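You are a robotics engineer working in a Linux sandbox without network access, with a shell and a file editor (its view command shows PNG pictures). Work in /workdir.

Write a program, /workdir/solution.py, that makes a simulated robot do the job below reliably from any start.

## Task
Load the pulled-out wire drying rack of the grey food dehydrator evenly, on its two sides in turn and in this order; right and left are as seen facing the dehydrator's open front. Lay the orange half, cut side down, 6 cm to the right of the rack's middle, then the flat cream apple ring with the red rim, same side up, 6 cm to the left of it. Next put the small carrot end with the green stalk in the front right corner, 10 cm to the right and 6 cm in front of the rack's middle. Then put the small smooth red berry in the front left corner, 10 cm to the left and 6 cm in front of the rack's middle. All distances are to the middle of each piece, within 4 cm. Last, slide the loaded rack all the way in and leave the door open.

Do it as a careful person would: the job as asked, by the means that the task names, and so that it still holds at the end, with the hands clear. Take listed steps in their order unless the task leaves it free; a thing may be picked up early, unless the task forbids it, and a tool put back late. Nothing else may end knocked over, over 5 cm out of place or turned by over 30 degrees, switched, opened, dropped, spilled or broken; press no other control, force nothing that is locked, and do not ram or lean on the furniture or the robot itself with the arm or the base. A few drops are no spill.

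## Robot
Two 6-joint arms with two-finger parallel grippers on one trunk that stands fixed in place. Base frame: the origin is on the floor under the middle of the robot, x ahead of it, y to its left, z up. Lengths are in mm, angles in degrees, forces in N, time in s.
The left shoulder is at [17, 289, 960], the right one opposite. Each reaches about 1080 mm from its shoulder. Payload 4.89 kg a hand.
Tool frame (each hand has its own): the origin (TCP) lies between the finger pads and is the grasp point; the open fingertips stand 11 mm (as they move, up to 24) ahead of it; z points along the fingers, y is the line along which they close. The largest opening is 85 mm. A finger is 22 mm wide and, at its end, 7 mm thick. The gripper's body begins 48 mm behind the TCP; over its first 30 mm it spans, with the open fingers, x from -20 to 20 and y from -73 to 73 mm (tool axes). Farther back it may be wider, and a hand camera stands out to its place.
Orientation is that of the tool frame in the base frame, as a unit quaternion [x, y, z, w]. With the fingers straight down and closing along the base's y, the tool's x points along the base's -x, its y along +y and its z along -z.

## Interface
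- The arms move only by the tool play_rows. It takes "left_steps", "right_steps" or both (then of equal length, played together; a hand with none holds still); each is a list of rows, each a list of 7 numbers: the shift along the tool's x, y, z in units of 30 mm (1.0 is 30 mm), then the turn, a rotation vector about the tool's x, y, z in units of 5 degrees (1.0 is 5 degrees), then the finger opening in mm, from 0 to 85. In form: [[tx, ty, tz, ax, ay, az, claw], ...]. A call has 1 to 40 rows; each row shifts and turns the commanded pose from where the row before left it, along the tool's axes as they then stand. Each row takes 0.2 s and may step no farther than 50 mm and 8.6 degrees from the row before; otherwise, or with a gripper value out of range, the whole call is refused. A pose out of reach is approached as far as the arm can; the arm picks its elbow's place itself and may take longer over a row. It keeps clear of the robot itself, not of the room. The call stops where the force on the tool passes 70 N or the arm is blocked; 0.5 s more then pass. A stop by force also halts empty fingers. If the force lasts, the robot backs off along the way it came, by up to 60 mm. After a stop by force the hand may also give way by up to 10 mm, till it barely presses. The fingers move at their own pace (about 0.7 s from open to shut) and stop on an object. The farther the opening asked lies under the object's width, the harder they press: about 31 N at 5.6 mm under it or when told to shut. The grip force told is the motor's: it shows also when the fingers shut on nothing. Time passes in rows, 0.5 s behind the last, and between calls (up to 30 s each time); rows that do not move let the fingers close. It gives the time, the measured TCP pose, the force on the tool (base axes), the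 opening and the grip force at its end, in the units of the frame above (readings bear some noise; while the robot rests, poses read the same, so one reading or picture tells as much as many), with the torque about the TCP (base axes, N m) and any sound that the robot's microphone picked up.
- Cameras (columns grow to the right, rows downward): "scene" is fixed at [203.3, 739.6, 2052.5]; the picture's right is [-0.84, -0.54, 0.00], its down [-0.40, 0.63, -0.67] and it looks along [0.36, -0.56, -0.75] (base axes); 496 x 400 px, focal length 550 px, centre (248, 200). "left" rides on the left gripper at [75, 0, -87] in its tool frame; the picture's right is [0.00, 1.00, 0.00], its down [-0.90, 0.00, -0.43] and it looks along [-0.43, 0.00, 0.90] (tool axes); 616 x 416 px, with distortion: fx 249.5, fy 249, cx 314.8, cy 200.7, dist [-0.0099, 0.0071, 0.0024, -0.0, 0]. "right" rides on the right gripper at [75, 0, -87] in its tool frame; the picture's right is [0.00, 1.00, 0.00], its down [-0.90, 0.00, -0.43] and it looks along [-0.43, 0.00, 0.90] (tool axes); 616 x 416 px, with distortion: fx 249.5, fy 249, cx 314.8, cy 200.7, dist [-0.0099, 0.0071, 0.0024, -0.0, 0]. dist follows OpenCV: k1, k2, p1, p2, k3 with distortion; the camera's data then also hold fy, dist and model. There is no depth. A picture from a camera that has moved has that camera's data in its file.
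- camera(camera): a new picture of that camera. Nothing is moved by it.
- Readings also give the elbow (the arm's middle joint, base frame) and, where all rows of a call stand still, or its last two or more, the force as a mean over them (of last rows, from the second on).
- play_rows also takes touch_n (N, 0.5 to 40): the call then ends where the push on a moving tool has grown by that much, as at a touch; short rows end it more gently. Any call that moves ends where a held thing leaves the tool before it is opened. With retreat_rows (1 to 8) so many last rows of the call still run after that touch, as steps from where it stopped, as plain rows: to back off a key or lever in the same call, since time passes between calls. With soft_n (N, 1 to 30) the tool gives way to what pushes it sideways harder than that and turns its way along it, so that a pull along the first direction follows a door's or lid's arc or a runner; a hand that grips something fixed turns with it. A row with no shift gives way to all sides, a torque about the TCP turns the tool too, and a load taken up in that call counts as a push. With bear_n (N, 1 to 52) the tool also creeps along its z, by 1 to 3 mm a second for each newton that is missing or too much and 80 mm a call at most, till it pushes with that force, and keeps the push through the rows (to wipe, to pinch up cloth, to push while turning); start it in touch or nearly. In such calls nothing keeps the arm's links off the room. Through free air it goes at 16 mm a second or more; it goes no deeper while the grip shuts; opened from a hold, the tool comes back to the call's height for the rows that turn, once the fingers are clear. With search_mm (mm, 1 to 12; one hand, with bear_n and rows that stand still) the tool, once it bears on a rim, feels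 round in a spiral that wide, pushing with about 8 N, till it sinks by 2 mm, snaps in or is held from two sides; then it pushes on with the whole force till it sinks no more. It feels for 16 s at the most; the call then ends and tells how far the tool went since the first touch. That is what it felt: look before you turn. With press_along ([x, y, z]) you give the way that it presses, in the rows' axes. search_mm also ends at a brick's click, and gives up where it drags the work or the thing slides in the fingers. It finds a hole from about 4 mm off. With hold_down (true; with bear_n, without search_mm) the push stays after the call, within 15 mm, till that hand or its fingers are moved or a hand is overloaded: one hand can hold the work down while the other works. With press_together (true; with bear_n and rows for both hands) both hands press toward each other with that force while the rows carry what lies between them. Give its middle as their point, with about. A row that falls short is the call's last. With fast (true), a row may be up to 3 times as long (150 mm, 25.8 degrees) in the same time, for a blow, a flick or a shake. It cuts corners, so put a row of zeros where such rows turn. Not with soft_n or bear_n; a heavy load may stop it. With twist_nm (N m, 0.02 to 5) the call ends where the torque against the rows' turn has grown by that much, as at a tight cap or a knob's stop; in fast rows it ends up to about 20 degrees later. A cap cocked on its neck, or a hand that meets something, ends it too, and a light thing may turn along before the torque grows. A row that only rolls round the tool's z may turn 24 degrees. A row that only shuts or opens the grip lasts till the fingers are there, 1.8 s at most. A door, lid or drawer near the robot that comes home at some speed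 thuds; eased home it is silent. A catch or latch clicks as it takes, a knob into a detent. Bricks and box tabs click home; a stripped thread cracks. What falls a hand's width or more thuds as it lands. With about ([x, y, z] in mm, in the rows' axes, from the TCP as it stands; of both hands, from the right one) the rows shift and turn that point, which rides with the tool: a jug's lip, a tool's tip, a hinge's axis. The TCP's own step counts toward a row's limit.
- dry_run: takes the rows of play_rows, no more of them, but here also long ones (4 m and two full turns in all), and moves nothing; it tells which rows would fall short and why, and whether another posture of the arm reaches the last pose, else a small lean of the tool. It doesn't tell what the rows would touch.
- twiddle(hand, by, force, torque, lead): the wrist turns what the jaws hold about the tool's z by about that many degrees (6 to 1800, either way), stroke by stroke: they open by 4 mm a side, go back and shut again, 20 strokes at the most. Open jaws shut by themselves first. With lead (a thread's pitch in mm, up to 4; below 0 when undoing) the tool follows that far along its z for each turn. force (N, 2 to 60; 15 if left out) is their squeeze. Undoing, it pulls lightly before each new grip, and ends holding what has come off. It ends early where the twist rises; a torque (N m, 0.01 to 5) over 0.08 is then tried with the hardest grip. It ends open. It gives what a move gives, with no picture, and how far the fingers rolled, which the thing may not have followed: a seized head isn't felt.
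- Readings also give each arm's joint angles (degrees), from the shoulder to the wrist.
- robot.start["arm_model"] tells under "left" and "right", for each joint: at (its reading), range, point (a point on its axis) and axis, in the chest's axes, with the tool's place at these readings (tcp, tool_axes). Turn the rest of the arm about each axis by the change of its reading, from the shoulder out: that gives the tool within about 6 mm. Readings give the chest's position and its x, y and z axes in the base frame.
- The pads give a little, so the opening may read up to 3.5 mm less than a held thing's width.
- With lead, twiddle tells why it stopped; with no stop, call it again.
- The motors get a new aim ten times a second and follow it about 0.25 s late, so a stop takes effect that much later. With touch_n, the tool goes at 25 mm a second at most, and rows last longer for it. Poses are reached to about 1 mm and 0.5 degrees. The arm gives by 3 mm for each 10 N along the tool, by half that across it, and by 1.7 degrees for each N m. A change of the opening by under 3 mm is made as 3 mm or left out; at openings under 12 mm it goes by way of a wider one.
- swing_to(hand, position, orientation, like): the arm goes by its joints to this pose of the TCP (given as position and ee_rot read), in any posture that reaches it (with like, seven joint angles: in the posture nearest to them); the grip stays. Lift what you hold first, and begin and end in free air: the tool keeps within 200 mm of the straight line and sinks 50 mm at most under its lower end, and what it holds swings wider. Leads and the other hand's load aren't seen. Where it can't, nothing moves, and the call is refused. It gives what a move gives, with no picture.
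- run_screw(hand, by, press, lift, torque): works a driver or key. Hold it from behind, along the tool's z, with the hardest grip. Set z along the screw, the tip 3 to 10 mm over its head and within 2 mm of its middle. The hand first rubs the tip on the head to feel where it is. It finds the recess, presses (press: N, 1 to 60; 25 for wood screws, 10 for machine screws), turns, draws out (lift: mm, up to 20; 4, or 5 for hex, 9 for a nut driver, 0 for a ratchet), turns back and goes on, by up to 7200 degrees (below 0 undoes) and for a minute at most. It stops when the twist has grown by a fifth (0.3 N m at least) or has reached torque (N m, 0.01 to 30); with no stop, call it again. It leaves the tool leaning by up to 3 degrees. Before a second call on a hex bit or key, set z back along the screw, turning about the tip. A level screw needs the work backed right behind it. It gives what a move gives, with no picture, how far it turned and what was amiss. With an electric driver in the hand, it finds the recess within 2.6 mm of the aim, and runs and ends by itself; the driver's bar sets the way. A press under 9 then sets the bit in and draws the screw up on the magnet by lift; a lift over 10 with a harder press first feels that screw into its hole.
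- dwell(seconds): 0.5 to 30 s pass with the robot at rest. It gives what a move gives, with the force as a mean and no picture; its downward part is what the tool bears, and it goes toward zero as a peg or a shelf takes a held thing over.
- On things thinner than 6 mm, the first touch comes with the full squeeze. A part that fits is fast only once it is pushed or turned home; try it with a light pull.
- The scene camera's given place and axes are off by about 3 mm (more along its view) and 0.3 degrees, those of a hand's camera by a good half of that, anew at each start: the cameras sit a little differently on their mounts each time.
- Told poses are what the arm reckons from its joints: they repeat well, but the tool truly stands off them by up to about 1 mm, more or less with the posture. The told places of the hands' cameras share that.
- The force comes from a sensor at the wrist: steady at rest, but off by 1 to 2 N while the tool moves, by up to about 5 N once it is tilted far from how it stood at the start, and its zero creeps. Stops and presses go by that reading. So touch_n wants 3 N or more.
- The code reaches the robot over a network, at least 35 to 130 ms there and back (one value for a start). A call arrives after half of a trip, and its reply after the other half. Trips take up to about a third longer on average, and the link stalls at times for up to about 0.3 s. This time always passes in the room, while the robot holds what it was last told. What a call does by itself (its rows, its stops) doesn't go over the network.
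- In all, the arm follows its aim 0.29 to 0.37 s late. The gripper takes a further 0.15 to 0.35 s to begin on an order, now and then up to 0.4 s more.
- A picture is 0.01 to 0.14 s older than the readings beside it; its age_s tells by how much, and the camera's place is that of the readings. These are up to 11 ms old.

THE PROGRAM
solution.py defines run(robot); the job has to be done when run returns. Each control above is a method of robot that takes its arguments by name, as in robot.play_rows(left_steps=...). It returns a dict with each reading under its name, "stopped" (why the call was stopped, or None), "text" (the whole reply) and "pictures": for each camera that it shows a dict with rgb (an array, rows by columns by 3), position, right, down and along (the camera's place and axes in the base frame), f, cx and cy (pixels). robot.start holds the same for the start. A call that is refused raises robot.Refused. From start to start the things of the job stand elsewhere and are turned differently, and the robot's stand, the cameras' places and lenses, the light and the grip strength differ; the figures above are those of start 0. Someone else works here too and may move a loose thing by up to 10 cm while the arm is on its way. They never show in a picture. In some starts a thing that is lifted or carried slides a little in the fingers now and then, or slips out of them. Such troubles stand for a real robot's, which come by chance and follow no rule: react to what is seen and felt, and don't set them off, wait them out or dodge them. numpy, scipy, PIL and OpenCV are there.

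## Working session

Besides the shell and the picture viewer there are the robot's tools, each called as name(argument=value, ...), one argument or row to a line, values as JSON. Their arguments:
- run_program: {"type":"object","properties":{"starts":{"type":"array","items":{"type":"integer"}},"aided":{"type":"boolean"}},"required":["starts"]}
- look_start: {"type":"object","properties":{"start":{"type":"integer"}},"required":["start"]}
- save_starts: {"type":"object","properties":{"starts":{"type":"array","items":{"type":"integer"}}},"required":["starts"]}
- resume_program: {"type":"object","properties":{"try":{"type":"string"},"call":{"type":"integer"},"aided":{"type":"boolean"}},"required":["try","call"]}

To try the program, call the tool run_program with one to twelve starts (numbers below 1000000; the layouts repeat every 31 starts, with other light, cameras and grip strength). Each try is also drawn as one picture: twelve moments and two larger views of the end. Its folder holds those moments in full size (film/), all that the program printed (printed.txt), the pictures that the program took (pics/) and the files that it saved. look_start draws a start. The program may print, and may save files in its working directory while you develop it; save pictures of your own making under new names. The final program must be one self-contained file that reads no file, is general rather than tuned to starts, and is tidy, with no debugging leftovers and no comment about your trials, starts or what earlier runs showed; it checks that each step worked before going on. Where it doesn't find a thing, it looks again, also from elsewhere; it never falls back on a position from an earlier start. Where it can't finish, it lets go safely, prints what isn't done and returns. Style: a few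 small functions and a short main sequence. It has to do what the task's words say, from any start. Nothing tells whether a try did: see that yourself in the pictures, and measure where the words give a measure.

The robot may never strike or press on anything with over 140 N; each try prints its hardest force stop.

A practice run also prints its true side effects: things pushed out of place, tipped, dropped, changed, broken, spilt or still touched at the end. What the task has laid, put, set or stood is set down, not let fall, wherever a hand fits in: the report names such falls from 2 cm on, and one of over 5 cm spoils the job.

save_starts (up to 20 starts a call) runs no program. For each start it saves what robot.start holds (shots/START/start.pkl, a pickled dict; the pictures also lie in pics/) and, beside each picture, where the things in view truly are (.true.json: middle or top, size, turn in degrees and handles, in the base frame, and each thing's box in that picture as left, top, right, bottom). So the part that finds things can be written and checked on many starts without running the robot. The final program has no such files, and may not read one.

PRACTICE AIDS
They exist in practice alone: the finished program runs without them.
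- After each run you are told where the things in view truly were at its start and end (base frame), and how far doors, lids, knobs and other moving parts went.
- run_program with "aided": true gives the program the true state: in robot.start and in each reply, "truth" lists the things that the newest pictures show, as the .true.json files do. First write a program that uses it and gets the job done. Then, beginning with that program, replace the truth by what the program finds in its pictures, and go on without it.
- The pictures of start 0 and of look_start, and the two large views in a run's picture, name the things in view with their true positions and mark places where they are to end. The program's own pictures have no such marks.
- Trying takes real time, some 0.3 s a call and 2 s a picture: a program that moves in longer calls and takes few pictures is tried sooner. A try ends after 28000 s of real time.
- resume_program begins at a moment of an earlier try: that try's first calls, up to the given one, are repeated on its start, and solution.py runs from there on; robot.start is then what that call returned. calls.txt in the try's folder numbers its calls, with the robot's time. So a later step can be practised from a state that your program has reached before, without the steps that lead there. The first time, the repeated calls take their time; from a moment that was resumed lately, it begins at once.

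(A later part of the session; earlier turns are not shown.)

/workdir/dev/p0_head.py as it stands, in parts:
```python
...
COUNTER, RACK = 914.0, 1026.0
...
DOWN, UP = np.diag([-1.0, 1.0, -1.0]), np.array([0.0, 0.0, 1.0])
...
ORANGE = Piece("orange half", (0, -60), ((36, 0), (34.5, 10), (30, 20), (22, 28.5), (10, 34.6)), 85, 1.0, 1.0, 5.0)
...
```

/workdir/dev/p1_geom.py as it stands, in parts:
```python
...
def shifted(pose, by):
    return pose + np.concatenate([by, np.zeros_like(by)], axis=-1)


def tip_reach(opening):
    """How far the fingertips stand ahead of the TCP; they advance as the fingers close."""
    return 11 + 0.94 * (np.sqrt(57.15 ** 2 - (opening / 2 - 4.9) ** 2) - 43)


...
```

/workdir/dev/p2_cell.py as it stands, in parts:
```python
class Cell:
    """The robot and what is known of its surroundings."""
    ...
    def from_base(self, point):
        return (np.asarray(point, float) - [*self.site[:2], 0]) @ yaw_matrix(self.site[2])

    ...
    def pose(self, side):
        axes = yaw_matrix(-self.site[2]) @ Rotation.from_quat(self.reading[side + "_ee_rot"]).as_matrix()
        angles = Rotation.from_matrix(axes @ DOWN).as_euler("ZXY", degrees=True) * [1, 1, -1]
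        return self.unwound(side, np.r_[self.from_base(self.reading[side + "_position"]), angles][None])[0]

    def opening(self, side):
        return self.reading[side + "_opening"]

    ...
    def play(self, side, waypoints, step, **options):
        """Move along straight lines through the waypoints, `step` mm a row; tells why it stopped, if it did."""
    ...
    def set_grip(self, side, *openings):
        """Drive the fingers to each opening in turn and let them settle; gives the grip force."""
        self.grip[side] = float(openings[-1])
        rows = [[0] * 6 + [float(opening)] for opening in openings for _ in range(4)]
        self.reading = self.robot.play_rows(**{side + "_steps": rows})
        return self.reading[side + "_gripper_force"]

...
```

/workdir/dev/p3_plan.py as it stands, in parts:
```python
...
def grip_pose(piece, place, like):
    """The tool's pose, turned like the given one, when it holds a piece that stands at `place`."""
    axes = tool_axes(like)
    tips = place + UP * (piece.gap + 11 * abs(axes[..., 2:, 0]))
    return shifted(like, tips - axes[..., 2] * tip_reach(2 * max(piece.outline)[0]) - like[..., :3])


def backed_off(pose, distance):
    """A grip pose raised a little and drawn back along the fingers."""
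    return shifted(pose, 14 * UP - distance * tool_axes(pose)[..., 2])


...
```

resume_program(
  try="009_start1",
  call=15,
  aided=true,
)

```text
start 1: the program ran to its end; ended at 147 s after 76 calls; force stops 0; side effects: none; picture: runs/016_start1/film.png
truly, at the start (base frame, mm): orange half middle [893.0, -300.0, 932.0], turned -90.0 degrees; dehydrator middle rack top [750.0, -40.0, 1026.0], turned -90.0 degrees; apple ring middle [656.0, 321.0, 917.0], turned 93.0 degrees; carrot end middle [734.0, -397.0, 924.0], turned 119.0 degrees; frozen strawberry middle [797.0, 542.0, 927.0], turned 86.0 degrees; dehydrator middle tray middle [768.0, -40.0, 1024.0], slid to 170.0 (shut 0.0, open 170.0); dehydrator dial middle [792.0, -150.0, 1196.0], turned to 0.0 degrees (shut 0.0, open 180.0); dehydrator door middle [652.0, 183.0, 1041.0], turned to 115.0 degrees (shut 0.0, open 115.0)
truly, at the end (base frame, mm): orange half middle [813.0, -301.0, 932.0], turned -87.0 degrees; dehydrator middle rack top [750.0, -40.0, 1026.0], turned -90.0 degrees; apple ring middle [656.0, 321.0, 917.0], turned 93.0 degrees; carrot end middle [734.0, -397.0, 924.0], turned 119.0 degrees; frozen strawberry middle [797.0, 542.0, 927.0], turned 86.0 degrees; dehydrator middle tray middle [768.0, -40.0, 1024.0], slid to 170.0 (shut 0.0, open 170.0); pot cabinet drawer middle [814.0, -120.0, 785.0], slid to 0.0 (shut 0.0, open 384.0); dehydrator dial middle [792.0, -150.0, 1196.0], turned to 0.0 degrees (shut 0.0, open 180.0); dehydrator bottom tray middle [938.0, -40.0, 954.0], slid to 0.0 (shut 0.0, open 170.0); dehydrator top tray middle [938.0, -40.0, 1094.0], slid to 0.0 (shut 0.0, open 170.0); food dehydrator cord middle [1169.0, -260.0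, 963.0]; food dehydrator middle [956.0, -40.0, 1071.0], turned -90.0 degrees; food dehydrator plug middle [1225.0, -320.0, 1080.0], turned -90.0 degrees
truly, parts that move: dehydrator middle tray slides from 0 (shut) to 170 (open) mm: 170 at the start, 170 to 170 on the way, 170 at the end; dehydrator dial turns from 0 (shut) to 180 (open) degrees: 0 at the start, 0 to 0 on the way, 0 at the end; dehydrator door turns from 0 (shut) to 115 (open) degrees: 115 at the start, 115 to 115 on the way, 115 at the end; dehydrator top tray slides from 0 (shut) to 170 (open) mm: 0 at the start, 0 to 0 on the way, 0 at the end; dehydrator bottom tray slides from 0 (shut) to 170 (open) mm: 0 at the start, 0 to 0 on the way, 0 at the end; pot cabinet drawer slides from 0 (shut) to 384 (open) mm: 0 at the start, 0 to 0 on the way, 0 at the end; dehydrator fan turns from 0 (shut) to 360 (open) degrees: -0 at the start, -0 to -0 on the way, -0 at the end
s 0 ask 64 F 6.4 open 66.4 lifted [ 5.1  3.  -2.6] 0 66.4 None
    shaken [-14.    1.8 -79.8] 0 64.0 0.1 stopped in row 5 (right hand): the held thing left the tool; the commanded pose is now the measured one
s 0 ask 61 F 11.5 open 65.1 lifted [ 6.2  4.1 -2.6] 0 64.9 None
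    shaken [ -3.8   5.3 -62.1] 0 61.1 0.1 stopped in row 6 (right hand): the held thing left the tool; the commanded pose is now the measured one
s 0 ask 57 F 20.1 open 64.0 lifted [ 6.   2.9 -3.6] 0 64.0 None
    shaken [ 6.1  4.1 -5.2] 1 62.8 15.8 None
    shaken [ 20.6   3.  -50.5] 0 57.1 0.0 stopped in row 7 (right hand): the held thing left the tool; the commanded pose is now the measured one
s 6 ask 64 F 7.1 open 67.2 lifted [ 0.7  0.8 -1.8] 1 66.8 None
    shaken [  5.    2.3 -36.4] 0 64.5 0.0 stopped in row 12 (right hand): the held thing left the tool; the commanded pose is now the measured one
s 6 ask 61 F 13.5 open 65.9 lifted [ 0.   0.4 -2.4] 1 65.5 None
    shaken [-11.1  -0.4 -48.7] 0 60.9 0.2 stopped in row 13 (right hand): the held thing left the tool; the commanded pose is now the measured one
s 6 ask 57 F 23.8 open 64.9 lifted [ 0.1 -0.4 -3.4] 1 64.9 None
    shaken [ 0.5  0.5 -2.8] 0 64.9 20.8 None
    shaken [ 0.4 -0.2 -2.8] 0 64.9 20.7 None
s 0 ask 0 F 29.4 open 60.5 lifted [ 5.4  3.5 -3. ] 0 60.1 None
    shaken [ 6.5  3.4 -3.7] 0 60.1 27.0 None
    shaken [-27.3   2.9 -78.9] 0 0.0 27.4 stopped in row 15 (right hand): the held thing left the tool; the commanded pose is now the measured one
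```

```bash
cd /workdir; cat runs/016*/printed.txt
```

```text
s 0 ask 64 F 6.4 open 66.4 lifted [ 5.1  3.  -2.6] 0 66.4 None
    shaken [-14.    1.8 -79.8] 0 64.0 0.1 stopped in row 5 (right hand): the held thing left the tool; the commanded pose is now the measured one
s 0 ask 61 F 11.5 open 65.1 lifted [ 6.2  4.1 -2.6] 0 64.9 None
    shaken [ -3.8   5.3 -62.1] 0 61.1 0.1 stopped in row 6 (right hand): the held thing left the tool; the commanded pose is now the measured one
s 0 ask 57 F 20.1 open 64.0 lifted [ 6.   2.9 -3.6] 0 64.0 None
    shaken [ 6.1  4.1 -5.2] 1 62.8 15.8 None
    shaken [ 20.6   3.  -50.5] 0 57.1 0.0 stopped in row 7 (right hand): the held thing left the tool; the commanded pose is now the measured one
s 6 ask 64 F 7.1 open 67.2 lifted [ 0.7  0.8 -1.8] 1 66.8 None
    shaken [  5.    2.3 -36.4] 0 64.5 0.0 stopped in row 12 (right hand): the held thing left the tool; the commanded pose is now the measured one
s 6 ask 61 F 13.5 open 65.9 lifted [ 0.   0.4 -2.4] 1 65.5 None
    shaken [-11.1  -0.4 -48.7] 0 60.9 0.2 stopped in row 13 (right hand): the held thing left the tool; the commanded pose is now the measured one
s 6 ask 57 F 23.8 open 64.9 lifted [ 0.1 -0.4 -3.4] 1 64.9 None
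    shaken [ 0.5  0.5 -2.8] 0 64.9 20.8 None
    shaken [ 0.4 -0.2 -2.8] 0 64.9 20.7 None
s 0 ask 0 F 29.4 open 60.5 lifted [ 5.4  3.5 -3. ] 0 60.1 None
    shaken [ 6.5  3.4 -3.7] 0 60.1 27.0 None
    shaken [-27.3   2.9 -78.9] 0 0.0 27.4 stopped in row 15 (right hand): the held thing left the tool; the commanded pose is now the measured one
```

```bash
cd /workdir; sed -n 1,30p runs/009_start5/printed.txt | grep -v true | cut -c1-150 | head -16; sed -n 12,18p runs/009_start5/calls.txt
cd dev; cat p0_head.py p1_geom.py p2_cell.py p3_plan.py - > ../solution.py <<'E'
def run(robot):
    np.set_printoptions(suppress=True,precision=1)
    cell=Cell(robot); cell.site=np.array([800.,60,0]); side='right'; piece=ORANGE
    def where():
        t=[t for t in robot.camera(camera=side)['truth'] if t['name']=='orange half'][0]
        return cell.from_base(t['centre']),t['tilt']
    def F():
        return np.mean([robot.dwell(seconds=0.5)[side+'_gripper_force'] for k in range(2)]).round(1)
    g=cell.pose(side); cell.set_grip(side,58); q=grip_pose(piece,np.array([-50,-240,COUNTER]),g*[1,1,1,0,1,1])
    print(cell.play(side,[backed_off(g,0),backed_off(q,0),shifted(q,2*UP)],15)); cell.set_grip(side,85); cell.play(side,[backed_off(q,40)],10)
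    for tilt,s,gap,ask in ((25,0,.5,64),(25,0,.5,59),(25,9,0,64),(25,9,0,59),(0,0,.5,64),(0,0,.5,59),(0,0,-1,59),(10,6,0,59),(40,9,0,59),(40,12,0,59),(25,13,0,59),(25,9,2,59)):
        like=np.array([0,0,0,0,0,tilt*1.])
        c,_=where(); g=shifted(grip_pose(piece,np.r_[c[:2],COUNTER],like),np.array([s,0,gap-1.]))
        cell.play(side,[backed_off(g,40),backed_off(g,0),g],10)
        grow=(tip_reach(72)-tip_reach(85))*np.cos(np.radians(tilt))
        cell.play(side,[shifted(g,-15*UP)],1,touch_n=4); z=cell.pose(side)[2]; d=z+grow+gap-g[2]; g[2]+=d; cell.play(side,[g],5)
        f=cell.set_grip(side,ask); o=cell.opening(side); fz=cell.reading[side+'_wrist_force'][2]; dz=cell.pose(side)[2]-g[2]
        stop=cell.play(side,[shifted(g,35*UP)],10); f1=F()
        print('tilt',tilt,'s',s,'gap',gap,'ask',ask,'touch dev %.1f'%d,'F',f,'open',o,'fz',fz,'dz %.1f'%dz,'lifted',f1,cell.opening(side),stop)
        for k in range(2):
            if stop: break
            stop=cell.play(side,[shifted(g,np.array(d)) for d in ([-20,0,35],[20,0,35],[20,0,85],[20,0,35],[-20,0,75],[0,0,35])*3],45); c1,t1=where(); rel=c1-cell.pose(side)[:3]
            print('    shaken',rel,t1,cell.opening(side),F(),(stop or '')[:20])
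        cell.play(side,[shifted(g,(40 if stop else 3)*UP)],5,touch_n=4); cell.set_grip(side,85); cell.play(side,[backed_off(g,40)],10)
E
```

```text
   1.6 cpu   0 play use_arm/travel r [-383.4 -661.7 1279.8  -27.1   -0.2    0.1] F [0.5, -0.2, -0.6] grip 85.0 85.2 0.2 
   4.2 cpu   0 play aim_came/travel l [-214.     0.5 1388.9   -0.1    0.1   19.8] F [0.6, 0.0, 0.7] grip 85.0 85.2 0.2 
       picture 1 left find_dehydrator/run/<module>/_run_code
       picture 2 scene find_dehydrator/run/<module>/_run_code
   8.8 cpu   1 play use_arm/travel l [-408.5  583.6 1278.2   34.2   -0.3    0. ] F [0.0, -0.4, 0.0] grip 85.0 85.2 0.0 
  12.7 cpu   1 play aim_came/travel r [-110.6 -269.9 1276.6    0.1    0.2   10.1] F [0.2, -0.6, 0.7] grip 85.0 85.2 0.0 
       picture 3 right look/search/load/run
  14.9 cpu   1 set_ load/take r [-110.8 -270.1 1276.7    0.1    0.3   10.2] F [0.3, -0.6, 0.7] grip 85.0 85.2 0.0 
  17.9 cpu   1 play take/travel r [ 153.7 -273.  1016.4   10.    -0.1   39.9] F [1.0, -0.4, 1.5] grip 85.0 85.2 0.1 
       picture 4 right look/take/load/run
  21.2 cpu   1 play take/move r [ 189.3 -265.8  974.7   10.    -0.1   39.9] F [0.8, -0.3, 0.7] grip 85.0 85.2 0.1 
       picture 5 right look/take/load/run
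  23.7 cpu   1 play take/move r [ 211.4 -261.5  948.1   10.    -0.1   39.9] F [1.2, -0.7, 0.8] grip 85.0 85.2 0.1 
  25.5 cpu   1 play take/move r [ 211.5 -261.5  934.4    9.9   -0.1   40. ] F [1.3, -0.9, 1.3] grip 85.0 85.2 0.0 
  28.0 cpu   1 play load/take r [ 210.3 -261.5  928.8   10.     0.    40. ] F [1.4, -0.5, 4.6] grip 85.0 85.2 0.3 
  29.2 cpu   1 play take/move r [ 211.1 -262.1  930.7   10.    -0.1   39.9] F [2.1, -0.7, 0.7] grip 85.0 85.2 0.1 
12 21.3 s camera
13 23.7 s play_rows
14 25.5 s play_rows
15 28.0 s play_rows
16 29.2 s play_rows
17 31.1 s play_rows
18 33.1 s play_rows
```

resume_program(
  try="009_start5",
  call=15,
  aided=true,
)

```text
start 5: the program ran to its end; ended at 475 s after 232 calls; force stops 0; side effects: none; picture: runs/017_start5/film.png
truly, at the start (base frame, mm): orange half middle [1021.0, -200.0, 932.0], turned -90.0 degrees; dehydrator middle rack top [800.0, 60.0, 1026.0], turned -90.0 degrees; apple ring middle [971.0, 440.0, 917.0], turned -90.0 degrees; carrot end middle [760.0, -286.0, 924.0], turned -127.0 degrees; frozen strawberry middle [676.0, 560.0, 927.0], turned -110.0 degrees; dehydrator middle tray middle [818.0, 60.0, 1024.0], slid to 170.0 (shut 0.0, open 170.0); dehydrator door middle [702.0, 283.0, 1041.0], turned to 115.0 degrees (shut 0.0, open 115.0)
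truly, at the end (base frame, mm): orange half middle [763.0, -172.0, 932.0], turned -99.0 degrees; dehydrator middle rack top [800.0, 60.0, 1026.0], turned -90.0 degrees; apple ring middle [971.0, 440.0, 917.0], turned -90.0 degrees; carrot end middle [760.0, -286.0, 924.0], turned -127.0 degrees; frozen strawberry middle [676.0, 560.0, 927.0], turned -110.0 degrees; dehydrator middle tray middle [818.0, 60.0, 1024.0], slid to 170.0 (shut 0.0, open 170.0); dehydrator dial middle [842.0, -50.0, 1196.0], turned to 0.0 degrees (shut 0.0, open 180.0); pot cabinet drawer middle [864.0, -20.0, 785.0], slid to 0.0 (shut 0.0, open 384.0); dehydrator bottom tray middle [988.0, 60.0, 954.0], slid to 0.0 (shut 0.0, open 170.0); dehydrator top tray middle [988.0, 60.0, 1094.0], slid to 0.0 (shut 0.0, open 170.0); food dehydrator middle [1006.0, 60.0, 1071.0], turned -90.0 degrees
truly, parts that move: dehydrator middle tray slides from 0 (shut) to 170 (open) mm: 170 at the start, 170 to 170 on the way, 170 at the end; dehydrator door turns from 0 (shut) to 115 (open) degrees: 115 at the start, 115 to 115 on the way, 115 at the end; dehydrator dial turns from 0 (shut) to 180 (open) degrees: 0 at the start, 0 to 0 on the way, 0 at the end; dehydrator top tray slides from 0 (shut) to 170 (open) mm: 0 at the start, 0 to 0 on the way, 0 at the end; dehydrator bottom tray slides from 0 (shut) to 170 (open) mm: 0 at the start, 0 to 0 on the way, 0 at the end; pot cabinet drawer slides from 0 (shut) to 384 (open) mm: 0 at the start, 0 to 0 on the way, 0 at the end; dehydrator fan turns from 0 (shut) to 360 (open) degrees: -0 at the start, -0 to -0 on the way, -0 at the end
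None
tilt 25 s 0 gap 0.5 ask 64 touch dev -0.7 F 7.6 open 66.8 fz 3.4 dz 1.0 lifted 6.4 66.4 None
    shaken [ 7.6  0.7 -2.6] 0 66.4 7.1 
    shaken [ 7.  -0.3 -2.4] 0 66.4 6.8 
tilt 25 s 0 gap 0.5 ask 59 touch dev -0.5 F 19.6 open 64.4 fz 4.4 dz 1.7 lifted 19.4 64.4 None
    shaken [ 8.3  0.  -2.8] 1 64.4 19.1 
    shaken [ 7.2  0.1 -3.4] 0 64.4 18.8 
tilt 25 s 9 gap 0 ask 64 touch dev -0.6 F 9.8 open 67.2 fz 4.6 dz 1.5 lifted 9.2 66.8 None
    shaken [-1.7 -0.1 -2.3] 0 66.8 9.6 
    shaken [-1.8  0.2 -2. ] 0 66.8 8.8 
tilt 25 s 9 gap 0 ask 59 touch dev -0.9 F 20.4 open 64.8 fz 4.3 dz 2.4 lifted 19.2 64.8 None
    shaken [-1.2  0.2 -2.4] 1 64.8 19.2 
    shaken [-1.2 -0.2 -2.7] 0 64.8 19.9 
tilt 0 s 0 gap 0.5 ask 64 touch dev -0.5 F 10.6 open 66.8 fz 2.4 dz 1.2 lifted 9.2 66.4 None
    shaken [ 0.2  0.  -0.3] 0 66.4 9.3 
    shaken [ 1.2  0.1 -0.4] 0 66.4 9.3 
tilt 0 s 0 gap 0.5 ask 59 touch dev -0.5 F 20.7 open 64.8 fz 4.7 dz 1.8 lifted 19.8 64.8 None
    shaken [ 0.3  0.2 -0.4] 1 64.8 20.2 
    shaken [ 0.8 -0.1 -0.6] 0 64.8 20.0 
tilt 0 s 0 gap -1 ask 59 touch dev -0.5 F 21.1 open 64.8 fz 7.3 dz 3.3 lifted 20.0 64.8 None
    shaken [-0.3  0.1  0.8] 1 64.8 19.8 
    shaken [-0.1 -0.1  1.5] 1 64.8 19.8 
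tilt 10 s 6 gap 0 ask 59 touch dev -0.8 F 20.1 open 64.8 fz 4.7 dz 2.6 lifted 19.9 64.8 None
    shaken [-2.8  0.1 -1.6] 0 64.8 20.0 
    shaken [-2.2  0.4 -0.7] 0 64.8 19.4 
tilt 40 s 9 gap 0 ask 59 touch dev -0.5 F 20.2 open 65.2 fz 5.3 dz 1.6 lifted 20.0 64.8 None
    shaken [ 2.3  0.4 -3.2] 0 64.8 19.8 
    shaken [ 2.3  0.7 -3.2] 0 64.8 20.0 
tilt 40 s 12 gap 0 ask 59 touch dev -0.7 F 20.5 open 64.8 fz 4.9 dz 2.0 lifted 20.2 64.8 None
    shaken [-1.6  0.3 -2.6] 0 64.8 19.9 
    shaken [-1.1  0.2 -2.6] 0 64.8 20.3 
tilt 25 s 13 gap 0 ask 59 touch dev -0.8 F 19.8 open 64.8 fz 5.2 dz 2.4 lifted 19.8 64.8 None
    shaken [-4.9  0.  -3.1] 0 64.8 20.0 
    shaken [-5.2  0.1 -3.4] 0 64.8 20.0 
tilt 25 s 9 gap 2 ask 59 touch dev -0.5 F 20.6 open 64.4 fz 3.4 dz 0.6 lifted 20.2 64.4 None
    shaken [-1.2 -0.2 -4.4] 0 64.4 20.0 
    shaken [-1.5 -0.1 -3.4] 0 64.4 20.0
```

```bash
cd /workdir; cat runs/017*/printed.txt
```

```text
None
tilt 25 s 0 gap 0.5 ask 64 touch dev -0.7 F 7.6 open 66.8 fz 3.4 dz 1.0 lifted 6.4 66.4 None
    shaken [ 7.6  0.7 -2.6] 0 66.4 7.1 
    shaken [ 7.  -0.3 -2.4] 0 66.4 6.8 
tilt 25 s 0 gap 0.5 ask 59 touch dev -0.5 F 19.6 open 64.4 fz 4.4 dz 1.7 lifted 19.4 64.4 None
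    shaken [ 8.3  0.  -2.8] 1 64.4 19.1 
    shaken [ 7.2  0.1 -3.4] 0 64.4 18.8 
tilt 25 s 9 gap 0 ask 64 touch dev -0.6 F 9.8 open 67.2 fz 4.6 dz 1.5 lifted 9.2 66.8 None
    shaken [-1.7 -0.1 -2.3] 0 66.8 9.6 
    shaken [-1.8  0.2 -2. ] 0 66.8 8.8 
tilt 25 s 9 gap 0 ask 59 touch dev -0.9 F 20.4 open 64.8 fz 4.3 dz 2.4 lifted 19.2 64.8 None
    shaken [-1.2  0.2 -2.4] 1 64.8 19.2 
    shaken [-1.2 -0.2 -2.7] 0 64.8 19.9 
tilt 0 s 0 gap 0.5 ask 64 touch dev -0.5 F 10.6 open 66.8 fz 2.4 dz 1.2 lifted 9.2 66.4 None
    shaken [ 0.2  0.  -0.3] 0 66.4 9.3 
    shaken [ 1.2  0.1 -0.4] 0 66.4 9.3 
tilt 0 s 0 gap 0.5 ask 59 touch dev -0.5 F 20.7 open 64.8 fz 4.7 dz 1.8 lifted 19.8 64.8 None
    shaken [ 0.3  0.2 -0.4] 1 64.8 20.2 
    shaken [ 0.8 -0.1 -0.6] 0 64.8 20.0 
tilt 0 s 0 gap -1 ask 59 touch dev -0.5 F 21.1 open 64.8 fz 7.3 dz 3.3 lifted 20.0 64.8 None
    shaken [-0.3  0.1  0.8] 1 64.8 19.8 
    shaken [-0.1 -0.1  1.5] 1 64.8 19.8 
tilt 10 s 6 gap 0 ask 59 touch dev -0.8 F 20.1 open 64.8 fz 4.7 dz 2.6 lifted 19.9 64.8 None
    shaken [-2.8  0.1 -1.6] 0 64.8 20.0 
    shaken [-2.2  0.4 -0.7] 0 64.8 19.4 
tilt 40 s 9 gap 0 ask 59 touch dev -0.5 F 20.2 open 65.2 fz 5.3 dz 1.6 lifted 20.0 64.8 None
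    shaken [ 2.3  0.4 -3.2] 0 64.8 19.8 
    shaken [ 2.3  0.7 -3.2] 0 64.8 20.0 
tilt 40 s 12 gap 0 ask 59 touch dev -0.7 F 20.5 open 64.8 fz 4.9 dz 2.0 lifted 20.2 64.8 None
    shaken [-1.6  0.3 -2.6] 0 64.8 19.9 
    shaken [-1.1  0.2 -2.6] 0 64.8 20.3 
tilt 25 s 13 gap 0 ask 59 touch dev -0.8 F 19.8 open 64.8 fz 5.2 dz 2.4 lifted 19.8 64.8 None
    shaken [-4.9  0.  -3.1] 0 64.8 20.0 
    shaken [-5.2  0.1 -3.4] 0 64.8 20.0 
tilt 25 s 9 gap 2 ask 59 touch dev -0.5 F 20.6 open 64.4 fz 3.4 dz 0.6 lifted 20.2 64.4 None
    shaken [-1.2 -0.2 -4.4] 0 64.4 20.0 
    shaken [-1.5 -0.1 -3.4] 0 64.4 20.0 
```

```bash
cd /workdir; grep -n "202.4" runs/009_start1/calls.txt; grep -E "picture|true (carrot|apple|berry)|take/move|put/trav|load/put" runs/009_start1/printed.txt | cut -c1-130 | awk '/play/{l=$0} /true/{ if ($NF+0>935 && ($NF+0<1020 || $NF+0>1030)) {print l; print $0}}'
cd dev; cat p0_head.py p1_geom.py p2_cell.py p3_plan.py - > ../solution.py <<'E'
def run(robot):
    np.set_printoptions(suppress=True,precision=1)
    cell=Cell(robot); cell.site=np.array([750.,-40,0]); side='right'; cell.grip[side]=25.
    def show(w,stop=None):
        t=[t for t in robot.camera(camera=side)['truth'] if t['name']=='carrot end'][0]
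        print(w,cell.reading['t'],cell.from_base(t['centre'])-cell.pose(side)[:3],t['tilt'],cell.opening(side),cell.reading[side+'_gripper_force'],(stop or '')[:50])
    g=cell.pose(side); show('gripped')
    cell.play(side,[shifted(g,35*UP)],10); show('lifted')
    for k in range(4):
        cell.reading=robot.dwell(seconds=8); show('still',cell.reading['stopped'])
    for k in range(10):
        stop=cell.play(side,[shifted(g,np.array(d)) for d in ([-40,0,35],[0,0,35],[0,0,85],[0,0,35],[-40,0,75],[0,0,35])],25); show('moved',stop)
        if stop: break
E
```

```text
105:105 202.4 s play_rows
 154.8 cpu   5 play take/move l [-103.6  377.4 1036.1  -60.     0.2   10.1] F [0.2, 0.1, -0.5] grip 62.599999999999994 64.9 3.8 
          true apple ring [-103.  375. 1018.] tilt 0 foot 1015.0
 161.7 cpu   6 play put/travel l [ -28.3   68.7 1147.2  -30.1   -0.3    9.8] F [0.4, 0.4, 0.2] grip 62.599999999999994 64.9 3.2 
          true apple ring [ -25.   68. 1129.] tilt 0 foot 1126.0
 205.5 cpu   7 play take/move r [ -33.7 -348.6 1043.8  -29.6    0.3   10.2] F [-0.1, 0.0, -1.5] grip 25.0 27.5 5.9 
          true carrot end [ -30. -350. 1027.] tilt 0 foot 1017.0
 208.4 cpu   7 play put/travel r [ -77.3 -106.4 1156.1   19.6    0.1    9.8] F [1.2, -0.7, -1.0] grip 25.0 27.5 6.5 
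          true carrot end [ -74. -105. 1139.] tilt 1 foot 1129.0
 249.7 cpu   8 play take/move l [  -1.4  581.5 1039.4    0.4    0.    25. ] F [-0.2, 0.5, 0.8] grip 24.0 26.5 7.1 
          true berry [   8.  581. 1023.] tilt 7 foot 1007.0
 256.8 cpu   9 play put/travel l [-108.6  109.7 1150.7  -10.2    0.    25.1] F [-0.2, 0.5, 1.5] grip 24.0 26.5 6.3 
          true berry [ -99.  108. 1134.] tilt 7 foot 1118.0
```

resume_program(
  try="009_start1",
  call=105,
  aided=true,
)

```text
start 1: the program ran to its end; ended at 279 s after 31 calls; force stops 0; side effects: carrot end is still touched; apple ring was dropped, not set down; orange half was dropped, not set down; orange half was let fall 8 cm into its place; apple ring was let fall 17 cm into its place; picture: runs/018_start1/film.png
truly, at the start (base frame, mm): orange half middle [893.0, -300.0, 932.0], turned -90.0 degrees; dehydrator middle rack top [750.0, -40.0, 1026.0], turned -90.0 degrees; apple ring middle [656.0, 321.0, 917.0], turned 93.0 degrees; carrot end middle [734.0, -397.0, 924.0], turned 119.0 degrees; frozen strawberry middle [797.0, 542.0, 927.0], turned 86.0 degrees; dehydrator middle tray middle [768.0, -40.0, 1024.0], slid to 170.0 (shut 0.0, open 170.0); dehydrator dial middle [792.0, -150.0, 1196.0], turned to 0.0 degrees (shut 0.0, open 180.0); dehydrator door middle [652.0, 183.0, 1041.0], turned to 115.0 degrees (shut 0.0, open 115.0)
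truly, at the end (base frame, mm): orange half middle [861.0, -316.0, 932.0], turned -90.0 degrees; dehydrator middle rack top [750.0, -40.0, 1026.0], turned -90.0 degrees; apple ring middle [715.0, 42.0, 1029.0], turned 98.0 degrees; carrot end middle [730.0, -403.0, 956.0], turned 122.0 degrees; frozen strawberry middle [797.0, 542.0, 927.0], turned 86.0 degrees; dehydrator middle tray middle [768.0, -40.0, 1024.0], slid to 170.0 (shut 0.0, open 170.0); dehydrator dial middle [792.0, -150.0, 1196.0], turned to 0.0 degrees (shut 0.0, open 180.0); pot cabinet drawer middle [814.0, -120.0, 785.0], slid to 0.0 (shut 0.0, open 384.0); dehydrator bottom tray middle [938.0, -40.0, 954.0], slid to 0.0 (shut 0.0, open 170.0); dehydrator top tray middle [938.0, -40.0, 1094.0], slid to 0.0 (shut 0.0, open 170.0)
truly, parts that move: dehydrator middle tray slides from 0 (shut) to 170 (open) mm: 170 at the start, 170 to 170 on the way, 170 at the end; dehydrator dial turns from 0 (shut) to 180 (open) degrees: 0 at the start, 0 to 0 on the way, 0 at the end; dehydrator door turns from 0 (shut) to 115 (open) degrees: 115 at the start, 115 to 115 on the way, 115 at the end; pot cabinet drawer slides from 0 (shut) to 384 (open) mm: 0 at the start, 0 to 0 on the way, 0 at the end; dehydrator bottom tray slides from 0 (shut) to 170 (open) mm: 0 at the start, 0 to 0 on the way, 0 at the end; dehydrator top tray slides from 0 (shut) to 170 (open) mm: 0 at the start, 0 to 0 on the way, 0 at the end; egg cooker button slides from 0 (shut) to 3 (open) mm: -0 at the start, -0 to -0 on the way, -0 at the end; gadget cabinet top drawer slides from 0 (shut) to 400 (open) mm: 0 at the start, 0 to 0 on the way, 0 at the end
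gripped 207.4 [  8.4  -4.1 -17.6] 0 27.5 5.6 
lifted 208.9 [  8.3  -4.2 -17.4] 0 27.5 6.1 
still 217.5 [  8.4  -4.2 -17.3] 0 27.5 5.7 
still 226.1 [  8.4  -4.2 -17.3] 0 27.5 5.7 
still 234.7 [  8.4  -4.2 -17.3] 0 27.5 5.1 
still 243.3 [  8.4  -4.2 -17.3] 0 27.5 5.6 
moved 246.8 [  8.2  -4.8 -18.5] 0 27.5 5.7 
moved 250.4 [  8.1  -4.3 -19.4] 0 27.5 6.0 
moved 253.9 [  8.   -4.  -19.3] 0 27.5 6.1 
moved 257.4 [  7.8  -5.1 -18.7] 0 27.5 5.8 
moved 261.0 [  7.6  -4.4 -19.2] 0 27.5 6.5 
moved 264.6 [  8.3  -4.1 -20.5] 0 27.3 6.3 
moved 268.1 [  8.7  -3.9 -20.7] 0 27.3 5.3 
moved 271.6 [  8.3  -5.1 -20.7] 0 27.3 5.5 
moved 275.1 [  7.8  -4.2 -20.6] 0 27.3 6.2 
moved 278.6 [  7.9  -4.7 -20.6] 0 27.3 5.7
```

```bash
cd /workdir/dev && ls -la && cat p0_head.py p1_geom.py
```

```text
total 100
drwxr-xr-x 2 agent agent 4096 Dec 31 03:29 .
drwxr-xr-x 8 agent agent 4096 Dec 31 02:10 ..
-rw-r--r-- 1 agent agent 1896 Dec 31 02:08 common.py
-rw-r--r-- 1 agent agent  775 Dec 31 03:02 dent.py
-rw-r--r-- 1 agent agent 1777 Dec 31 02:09 explore_lib.py
-rw-r--r-- 1 agent agent  732 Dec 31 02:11 mont.py
-rw-r--r-- 1 agent agent 1507 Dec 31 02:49 p0_head.py
-rw-r--r-- 1 agent agent 6394 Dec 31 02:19 p1_geom.py
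-rw-r--r-- 1 agent agent 5050 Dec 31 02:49 p2_cell.py
-rw-r--r-- 1 agent agent 6191 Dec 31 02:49 p3_plan.py
-rw-r--r-- 1 agent agent 7251 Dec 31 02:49 p5_steps.py
-rw-r--r-- 1 agent agent 1733 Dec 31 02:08 t1.py
-rw-r--r-- 1 agent agent 2723 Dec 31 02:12 t2.py
-rw-r--r-- 1 agent agent 1501 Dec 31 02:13 t3.py
-rw-r--r-- 1 agent agent  896 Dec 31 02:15 t4.py
-rw-r--r-- 1 agent agent 2347 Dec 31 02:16 t5.py
-rw-r--r-- 1 agent agent  925 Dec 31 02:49 x_aided.py
-rw-r--r-- 1 agent agent  531 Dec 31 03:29 x_grip.py
-rw-r--r-- 1 agent agent 1542 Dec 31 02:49 x_log.py
-rw-r--r-- 1 agent agent 4796 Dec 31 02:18 x_steps1.py
"""Load the dehydrator's pulled-out rack with four pieces of food and slide it in.

Places are given in the work frame: its origin is on the floor under the middle of the pulled-out
rack, x points into the dehydrator, y to the left and z up. A pose is (x, y, z, yaw, lean, tilt);
with all angles 0 the fingers point down and close along y, and tilt swings them forward.
"""
from collections import namedtuple
from itertools import product

import cv2
import numpy as np
from scipy.spatial.transform import Rotation

COUNTER, RACK = 914.0, 1026.0
HANDLE_FACE, HANDLE_TOP, RACK_TRAVEL = -102.0, 1035.0, 170.0
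HOVER = 90.0
SIDES = {"left": 1, "right": -1}
DOWN, UP = np.diag([-1.0, 1.0, -1.0]), np.array([0.0, 0.0, 1.0])

CAMERA, SIGHT = np.array([75.0, 0.0, -87.0]), np.array([-0.34, 0.0, 0.94])   # in the tool frame

# outline: (radius, height) pairs; gap: fingertips above the support; stiff: dislike of a tilted grip; squeeze in N
Piece = namedtuple("Piece", "name goal outline opening gap stiff squeeze")
ORANGE = Piece("orange half", (0, -60), ((36, 0), (34.5, 10), (30, 20), (22, 28.5), (10, 34.6)), 85, 1.0, 1.0, 5.0)
RING = Piece("apple ring", (0, 60), ((33.3, 0), (33.3, 6)), 85, 0.5, 3.0, 3.5)
CARROT = Piece("carrot end", (-60, -100), ((14, 0), (13, 14), (4, 20)), 56, 2.0, 1.0, 5.0)
BERRY = Piece("berry", (-60, 100), ((6, 0), (12.5, 6), (14.5, 14), (12.5, 22), (6, 27)), 56, 3.0, 1.0, 3.5)
PIECES = (ORANGE, RING, CARROT, BERRY)


class Trouble(Exception):
    """A step could not be done."""


# ---------------------------------------------------------------- the arms and the room

def block(x, y, z, yaw=0.0, rounding=0.0):
    """An upright block from its ranges, turned about its middle and grown by `rounding` in plan."""
    return [np.mean(x), np.mean(y), np.ptp(x) / 2, np.ptp(y) / 2, np.radians(yaw), rounding, *z]


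RACK_BLOCKS = [block((-92, 52), (-140, 140), (1020, RACK)), block((HANDLE_FACE, -84), (-41, 41), (1022, HANDLE_TOP))]
KITCHEN = [
    block((-148, 480), (-390, 3000), (0, COUNTER)),
    block((465, 900), (-3000, 3000), (0, 2500)),                    # wall
    block((150, 480), (-420, 3000), (1450, 2500)),                  # wall cabinets
    block((52, 480), (-1300, -410), (0, 2500)),                     # pantry
    block((22, 60), (-830, -720), (950, 1140)),                     # its knobs
    block((-160, 480), (-2300, -1300), (0, 2500)),                  # fridge
    block((50, 362), (-161, 161), (COUNTER, 1230)),                 # dehydrator
    block((24, 52), (-127, -93), (1178, 1214)),                     # its dial
    block((-255, 63), (214, 230), (COUNTER, 1165), yaw=-25),        # its door
    block((-220, -220), (304, 304), (1026, 1062), rounding=20),     # the door's knob
    block((250, 480), (235, 300), (COUNTER, 1050), rounding=55),    # things kept at the back
    block((195, 215), (600, 600), (COUNTER, 1060), rounding=105),   # egg cooker
    block((82, 130), (555, 650), (COUNTER, 1005)),                  # its handle and button
    block((70, 480), (790, 1400), (COUNTER, 1080)),                 # things farther along
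]


def unit(vectors):
    return vectors / np.linalg.norm(vectors, axis=-1, keepdims=True)


def dot(a, b):
    return np.sum(a * b, axis=-1)


def wrap(degrees):
    return (degrees + 180) % 360 - 180


def yaw_matrix(degrees):
    return Rotation.from_euler("z", degrees, degrees=True).as_matrix()


def tool_axes(poses):
    turns = Rotation.from_euler("ZXY", poses[..., 3:].reshape(-1, 3) * [1, 1, -1], degrees=True)
    return turns.as_matrix().reshape(*poses.shape[:-1], 3, 3) @ DOWN


def shifted(pose, by):
    return pose + np.concatenate([by, np.zeros_like(by)], axis=-1)


def tip_reach(opening):
    """How far the fingertips stand ahead of the TCP; they advance as the fingers close."""
    return 11 + 0.94 * (np.sqrt(57.15 ** 2 - (opening / 2 - 4.9) ** 2) - 43)


def hand_balls(opening):
    """Balls (x, y, z, radius) in the tool frame that cover the hand; the first four are the pads."""
    half, tip = opening / 2, tip_reach(opening)
    fingers = [(half + 5, tip - 8, 11), (half + 7, tip - 26, 12), (half + 14, tip - 54, 20), (half / 5 + 44, -84, 20)]
    return np.array([(0, sign * y, z, r) for y, z, r in fingers for sign in (1, -1)]
                    + [(0, 0, -76, 30), (0, 0, -118, 42), (-38, 0, -96, 24), (-38, 0, -116, 22), (83, 0, -99, 24),
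                       (56, 0, -118, 12), (0, 0, -155, 42), (0, 0, -195, 42), (0, 0, -250, 44)])


def arm_balls(side, shoulder, facing, poses):
    """Balls over the links from the wrist back, the degrees left to the joints' limits, and the arm's heading."""
    sign, axes = SIDES[side], tool_axes(poses)
    wrist3 = poses[:, :3] - 242 * axes[..., 2]
    out = wrist3 - shoulder
    heading = np.arctan2(out[:, 1], out[:, 0]) + sign * np.arcsin(134 / np.hypot(*out.T[:2]).clip(135))
    ahead = np.stack([np.cos(heading), np.sin(heading), 0 * heading], axis=-1)
    inward = sign * np.cross(ahead, UP)
    link = unit(sign * np.cross(inward, axes[..., 2]))
    wrist2 = wrist3 - 100 * link
    wrist1 = wrist2 - 127 * inward
    far, high = dot(wrist1 - shoulder, ahead), wrist1[:, 2] - shoulder[2]
    span = np.hypot(far, high)
    rise = np.arctan2(high, far) + np.arccos(((span ** 2 + 425 ** 2 - 392 ** 2) / (850 * span)).clip(-1, 1))
    bend = np.arccos(((span ** 2 - 425 ** 2 - 392 ** 2) / (850 * 392)).clip(-1, 1))
    elbow = shoulder + 425 * (np.cos(rise)[:, None] * ahead + np.sin(rise)[:, None] * UP)
    joints = np.degrees([heading, np.pi / 2 - rise, bend, np.pi / 2 - rise + bend + np.arctan2(link[:, 2], dot(link, ahead)),
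                         np.arccos(dot(axes[..., 2], inward)), np.arctan2(dot(axes[..., 1], link), -dot(axes[..., 0], link))]).T
    joints[:, 0] = wrap(joints[:, 0] - facing)
    room = np.minimum(joints - [-168, -93, 8, -64, 15, -173], [168, 110, 160, 271, 165, 173] - joints).min(axis=1)
    capsules = [(wrist2 + 50 * link, wrist2 - 12 * link, 43, 2), (wrist2 - 50 * inward, wrist1 - 20 * inward, 43, 3),
                (wrist1, elbow, 44, 8), (elbow + 20 * inward, elbow + 140 * inward, 60, 2),
                (elbow + 138 * inward, shoulder + 138 * inward, 62, 6)]
    balls = [np.c_[a + (b - a) * t, np.full(len(poses), r)] for a, b, r, n in capsules for t in np.linspace(0, 1, n)]
    return np.stack(balls, axis=1), room - (span - 817).clip(0), np.degrees(heading)


def block_gaps(balls, blocks):
    """Distance from each ball to each block, negative where they overlap."""
    x, y, z, radius = np.moveaxis(balls.astype(np.float32), -1, 0)[..., None]
    mid_x, mid_y, half_x, half_y, yaw, rounding, low, top = np.array(blocks, np.float32).T

    def outside(a, b):
        return np.sqrt(a.clip(0) ** 2 + b.clip(0) ** 2) + np.maximum(a, b).clip(None, 0)

    x, y = x - mid_x, y - mid_y
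    plan = outside(abs(x * np.cos(yaw) + y * np.sin(yaw)) - half_x, abs(y * np.cos(yaw) - x * np.sin(yaw)) - half_y)
    return outside(plan - rounding, np.maximum(low - z, z - top)) - radius


def ball_gaps(balls, others):
    """Least distance between two sets of balls."""
    a, b = balls.astype(np.float32)[..., :, None, :], others.astype(np.float32)[..., None, :, :]
    apart = np.sqrt(sum((a[..., i] - b[..., i]) ** 2 for i in range(3)))
    return (apart - a[..., 3] - b[..., 3]).min(axis=(-1, -2))


def risk(clearance):
    """Cost of passing something closely: 1 at a touch, fading within a few centimetres."""
    return np.exp(-clearance.clip(0) / 10) - clearance.clip(None, 0) / 10


def between(waypoints, step):
    """Poses along straight lines through the waypoints, at most `step` mm and step / 5 degrees apart."""
    poses = [waypoints[0]]
    for a, b in zip(waypoints, waypoints[1:]):
        count = int(max(np.linalg.norm((b - a)[:3]), 5 * abs(b - a)[3:].sum()) / step) + 1
        poses += list(np.linspace(a, b, count + 1)[1:])
    return np.array(poses)
```

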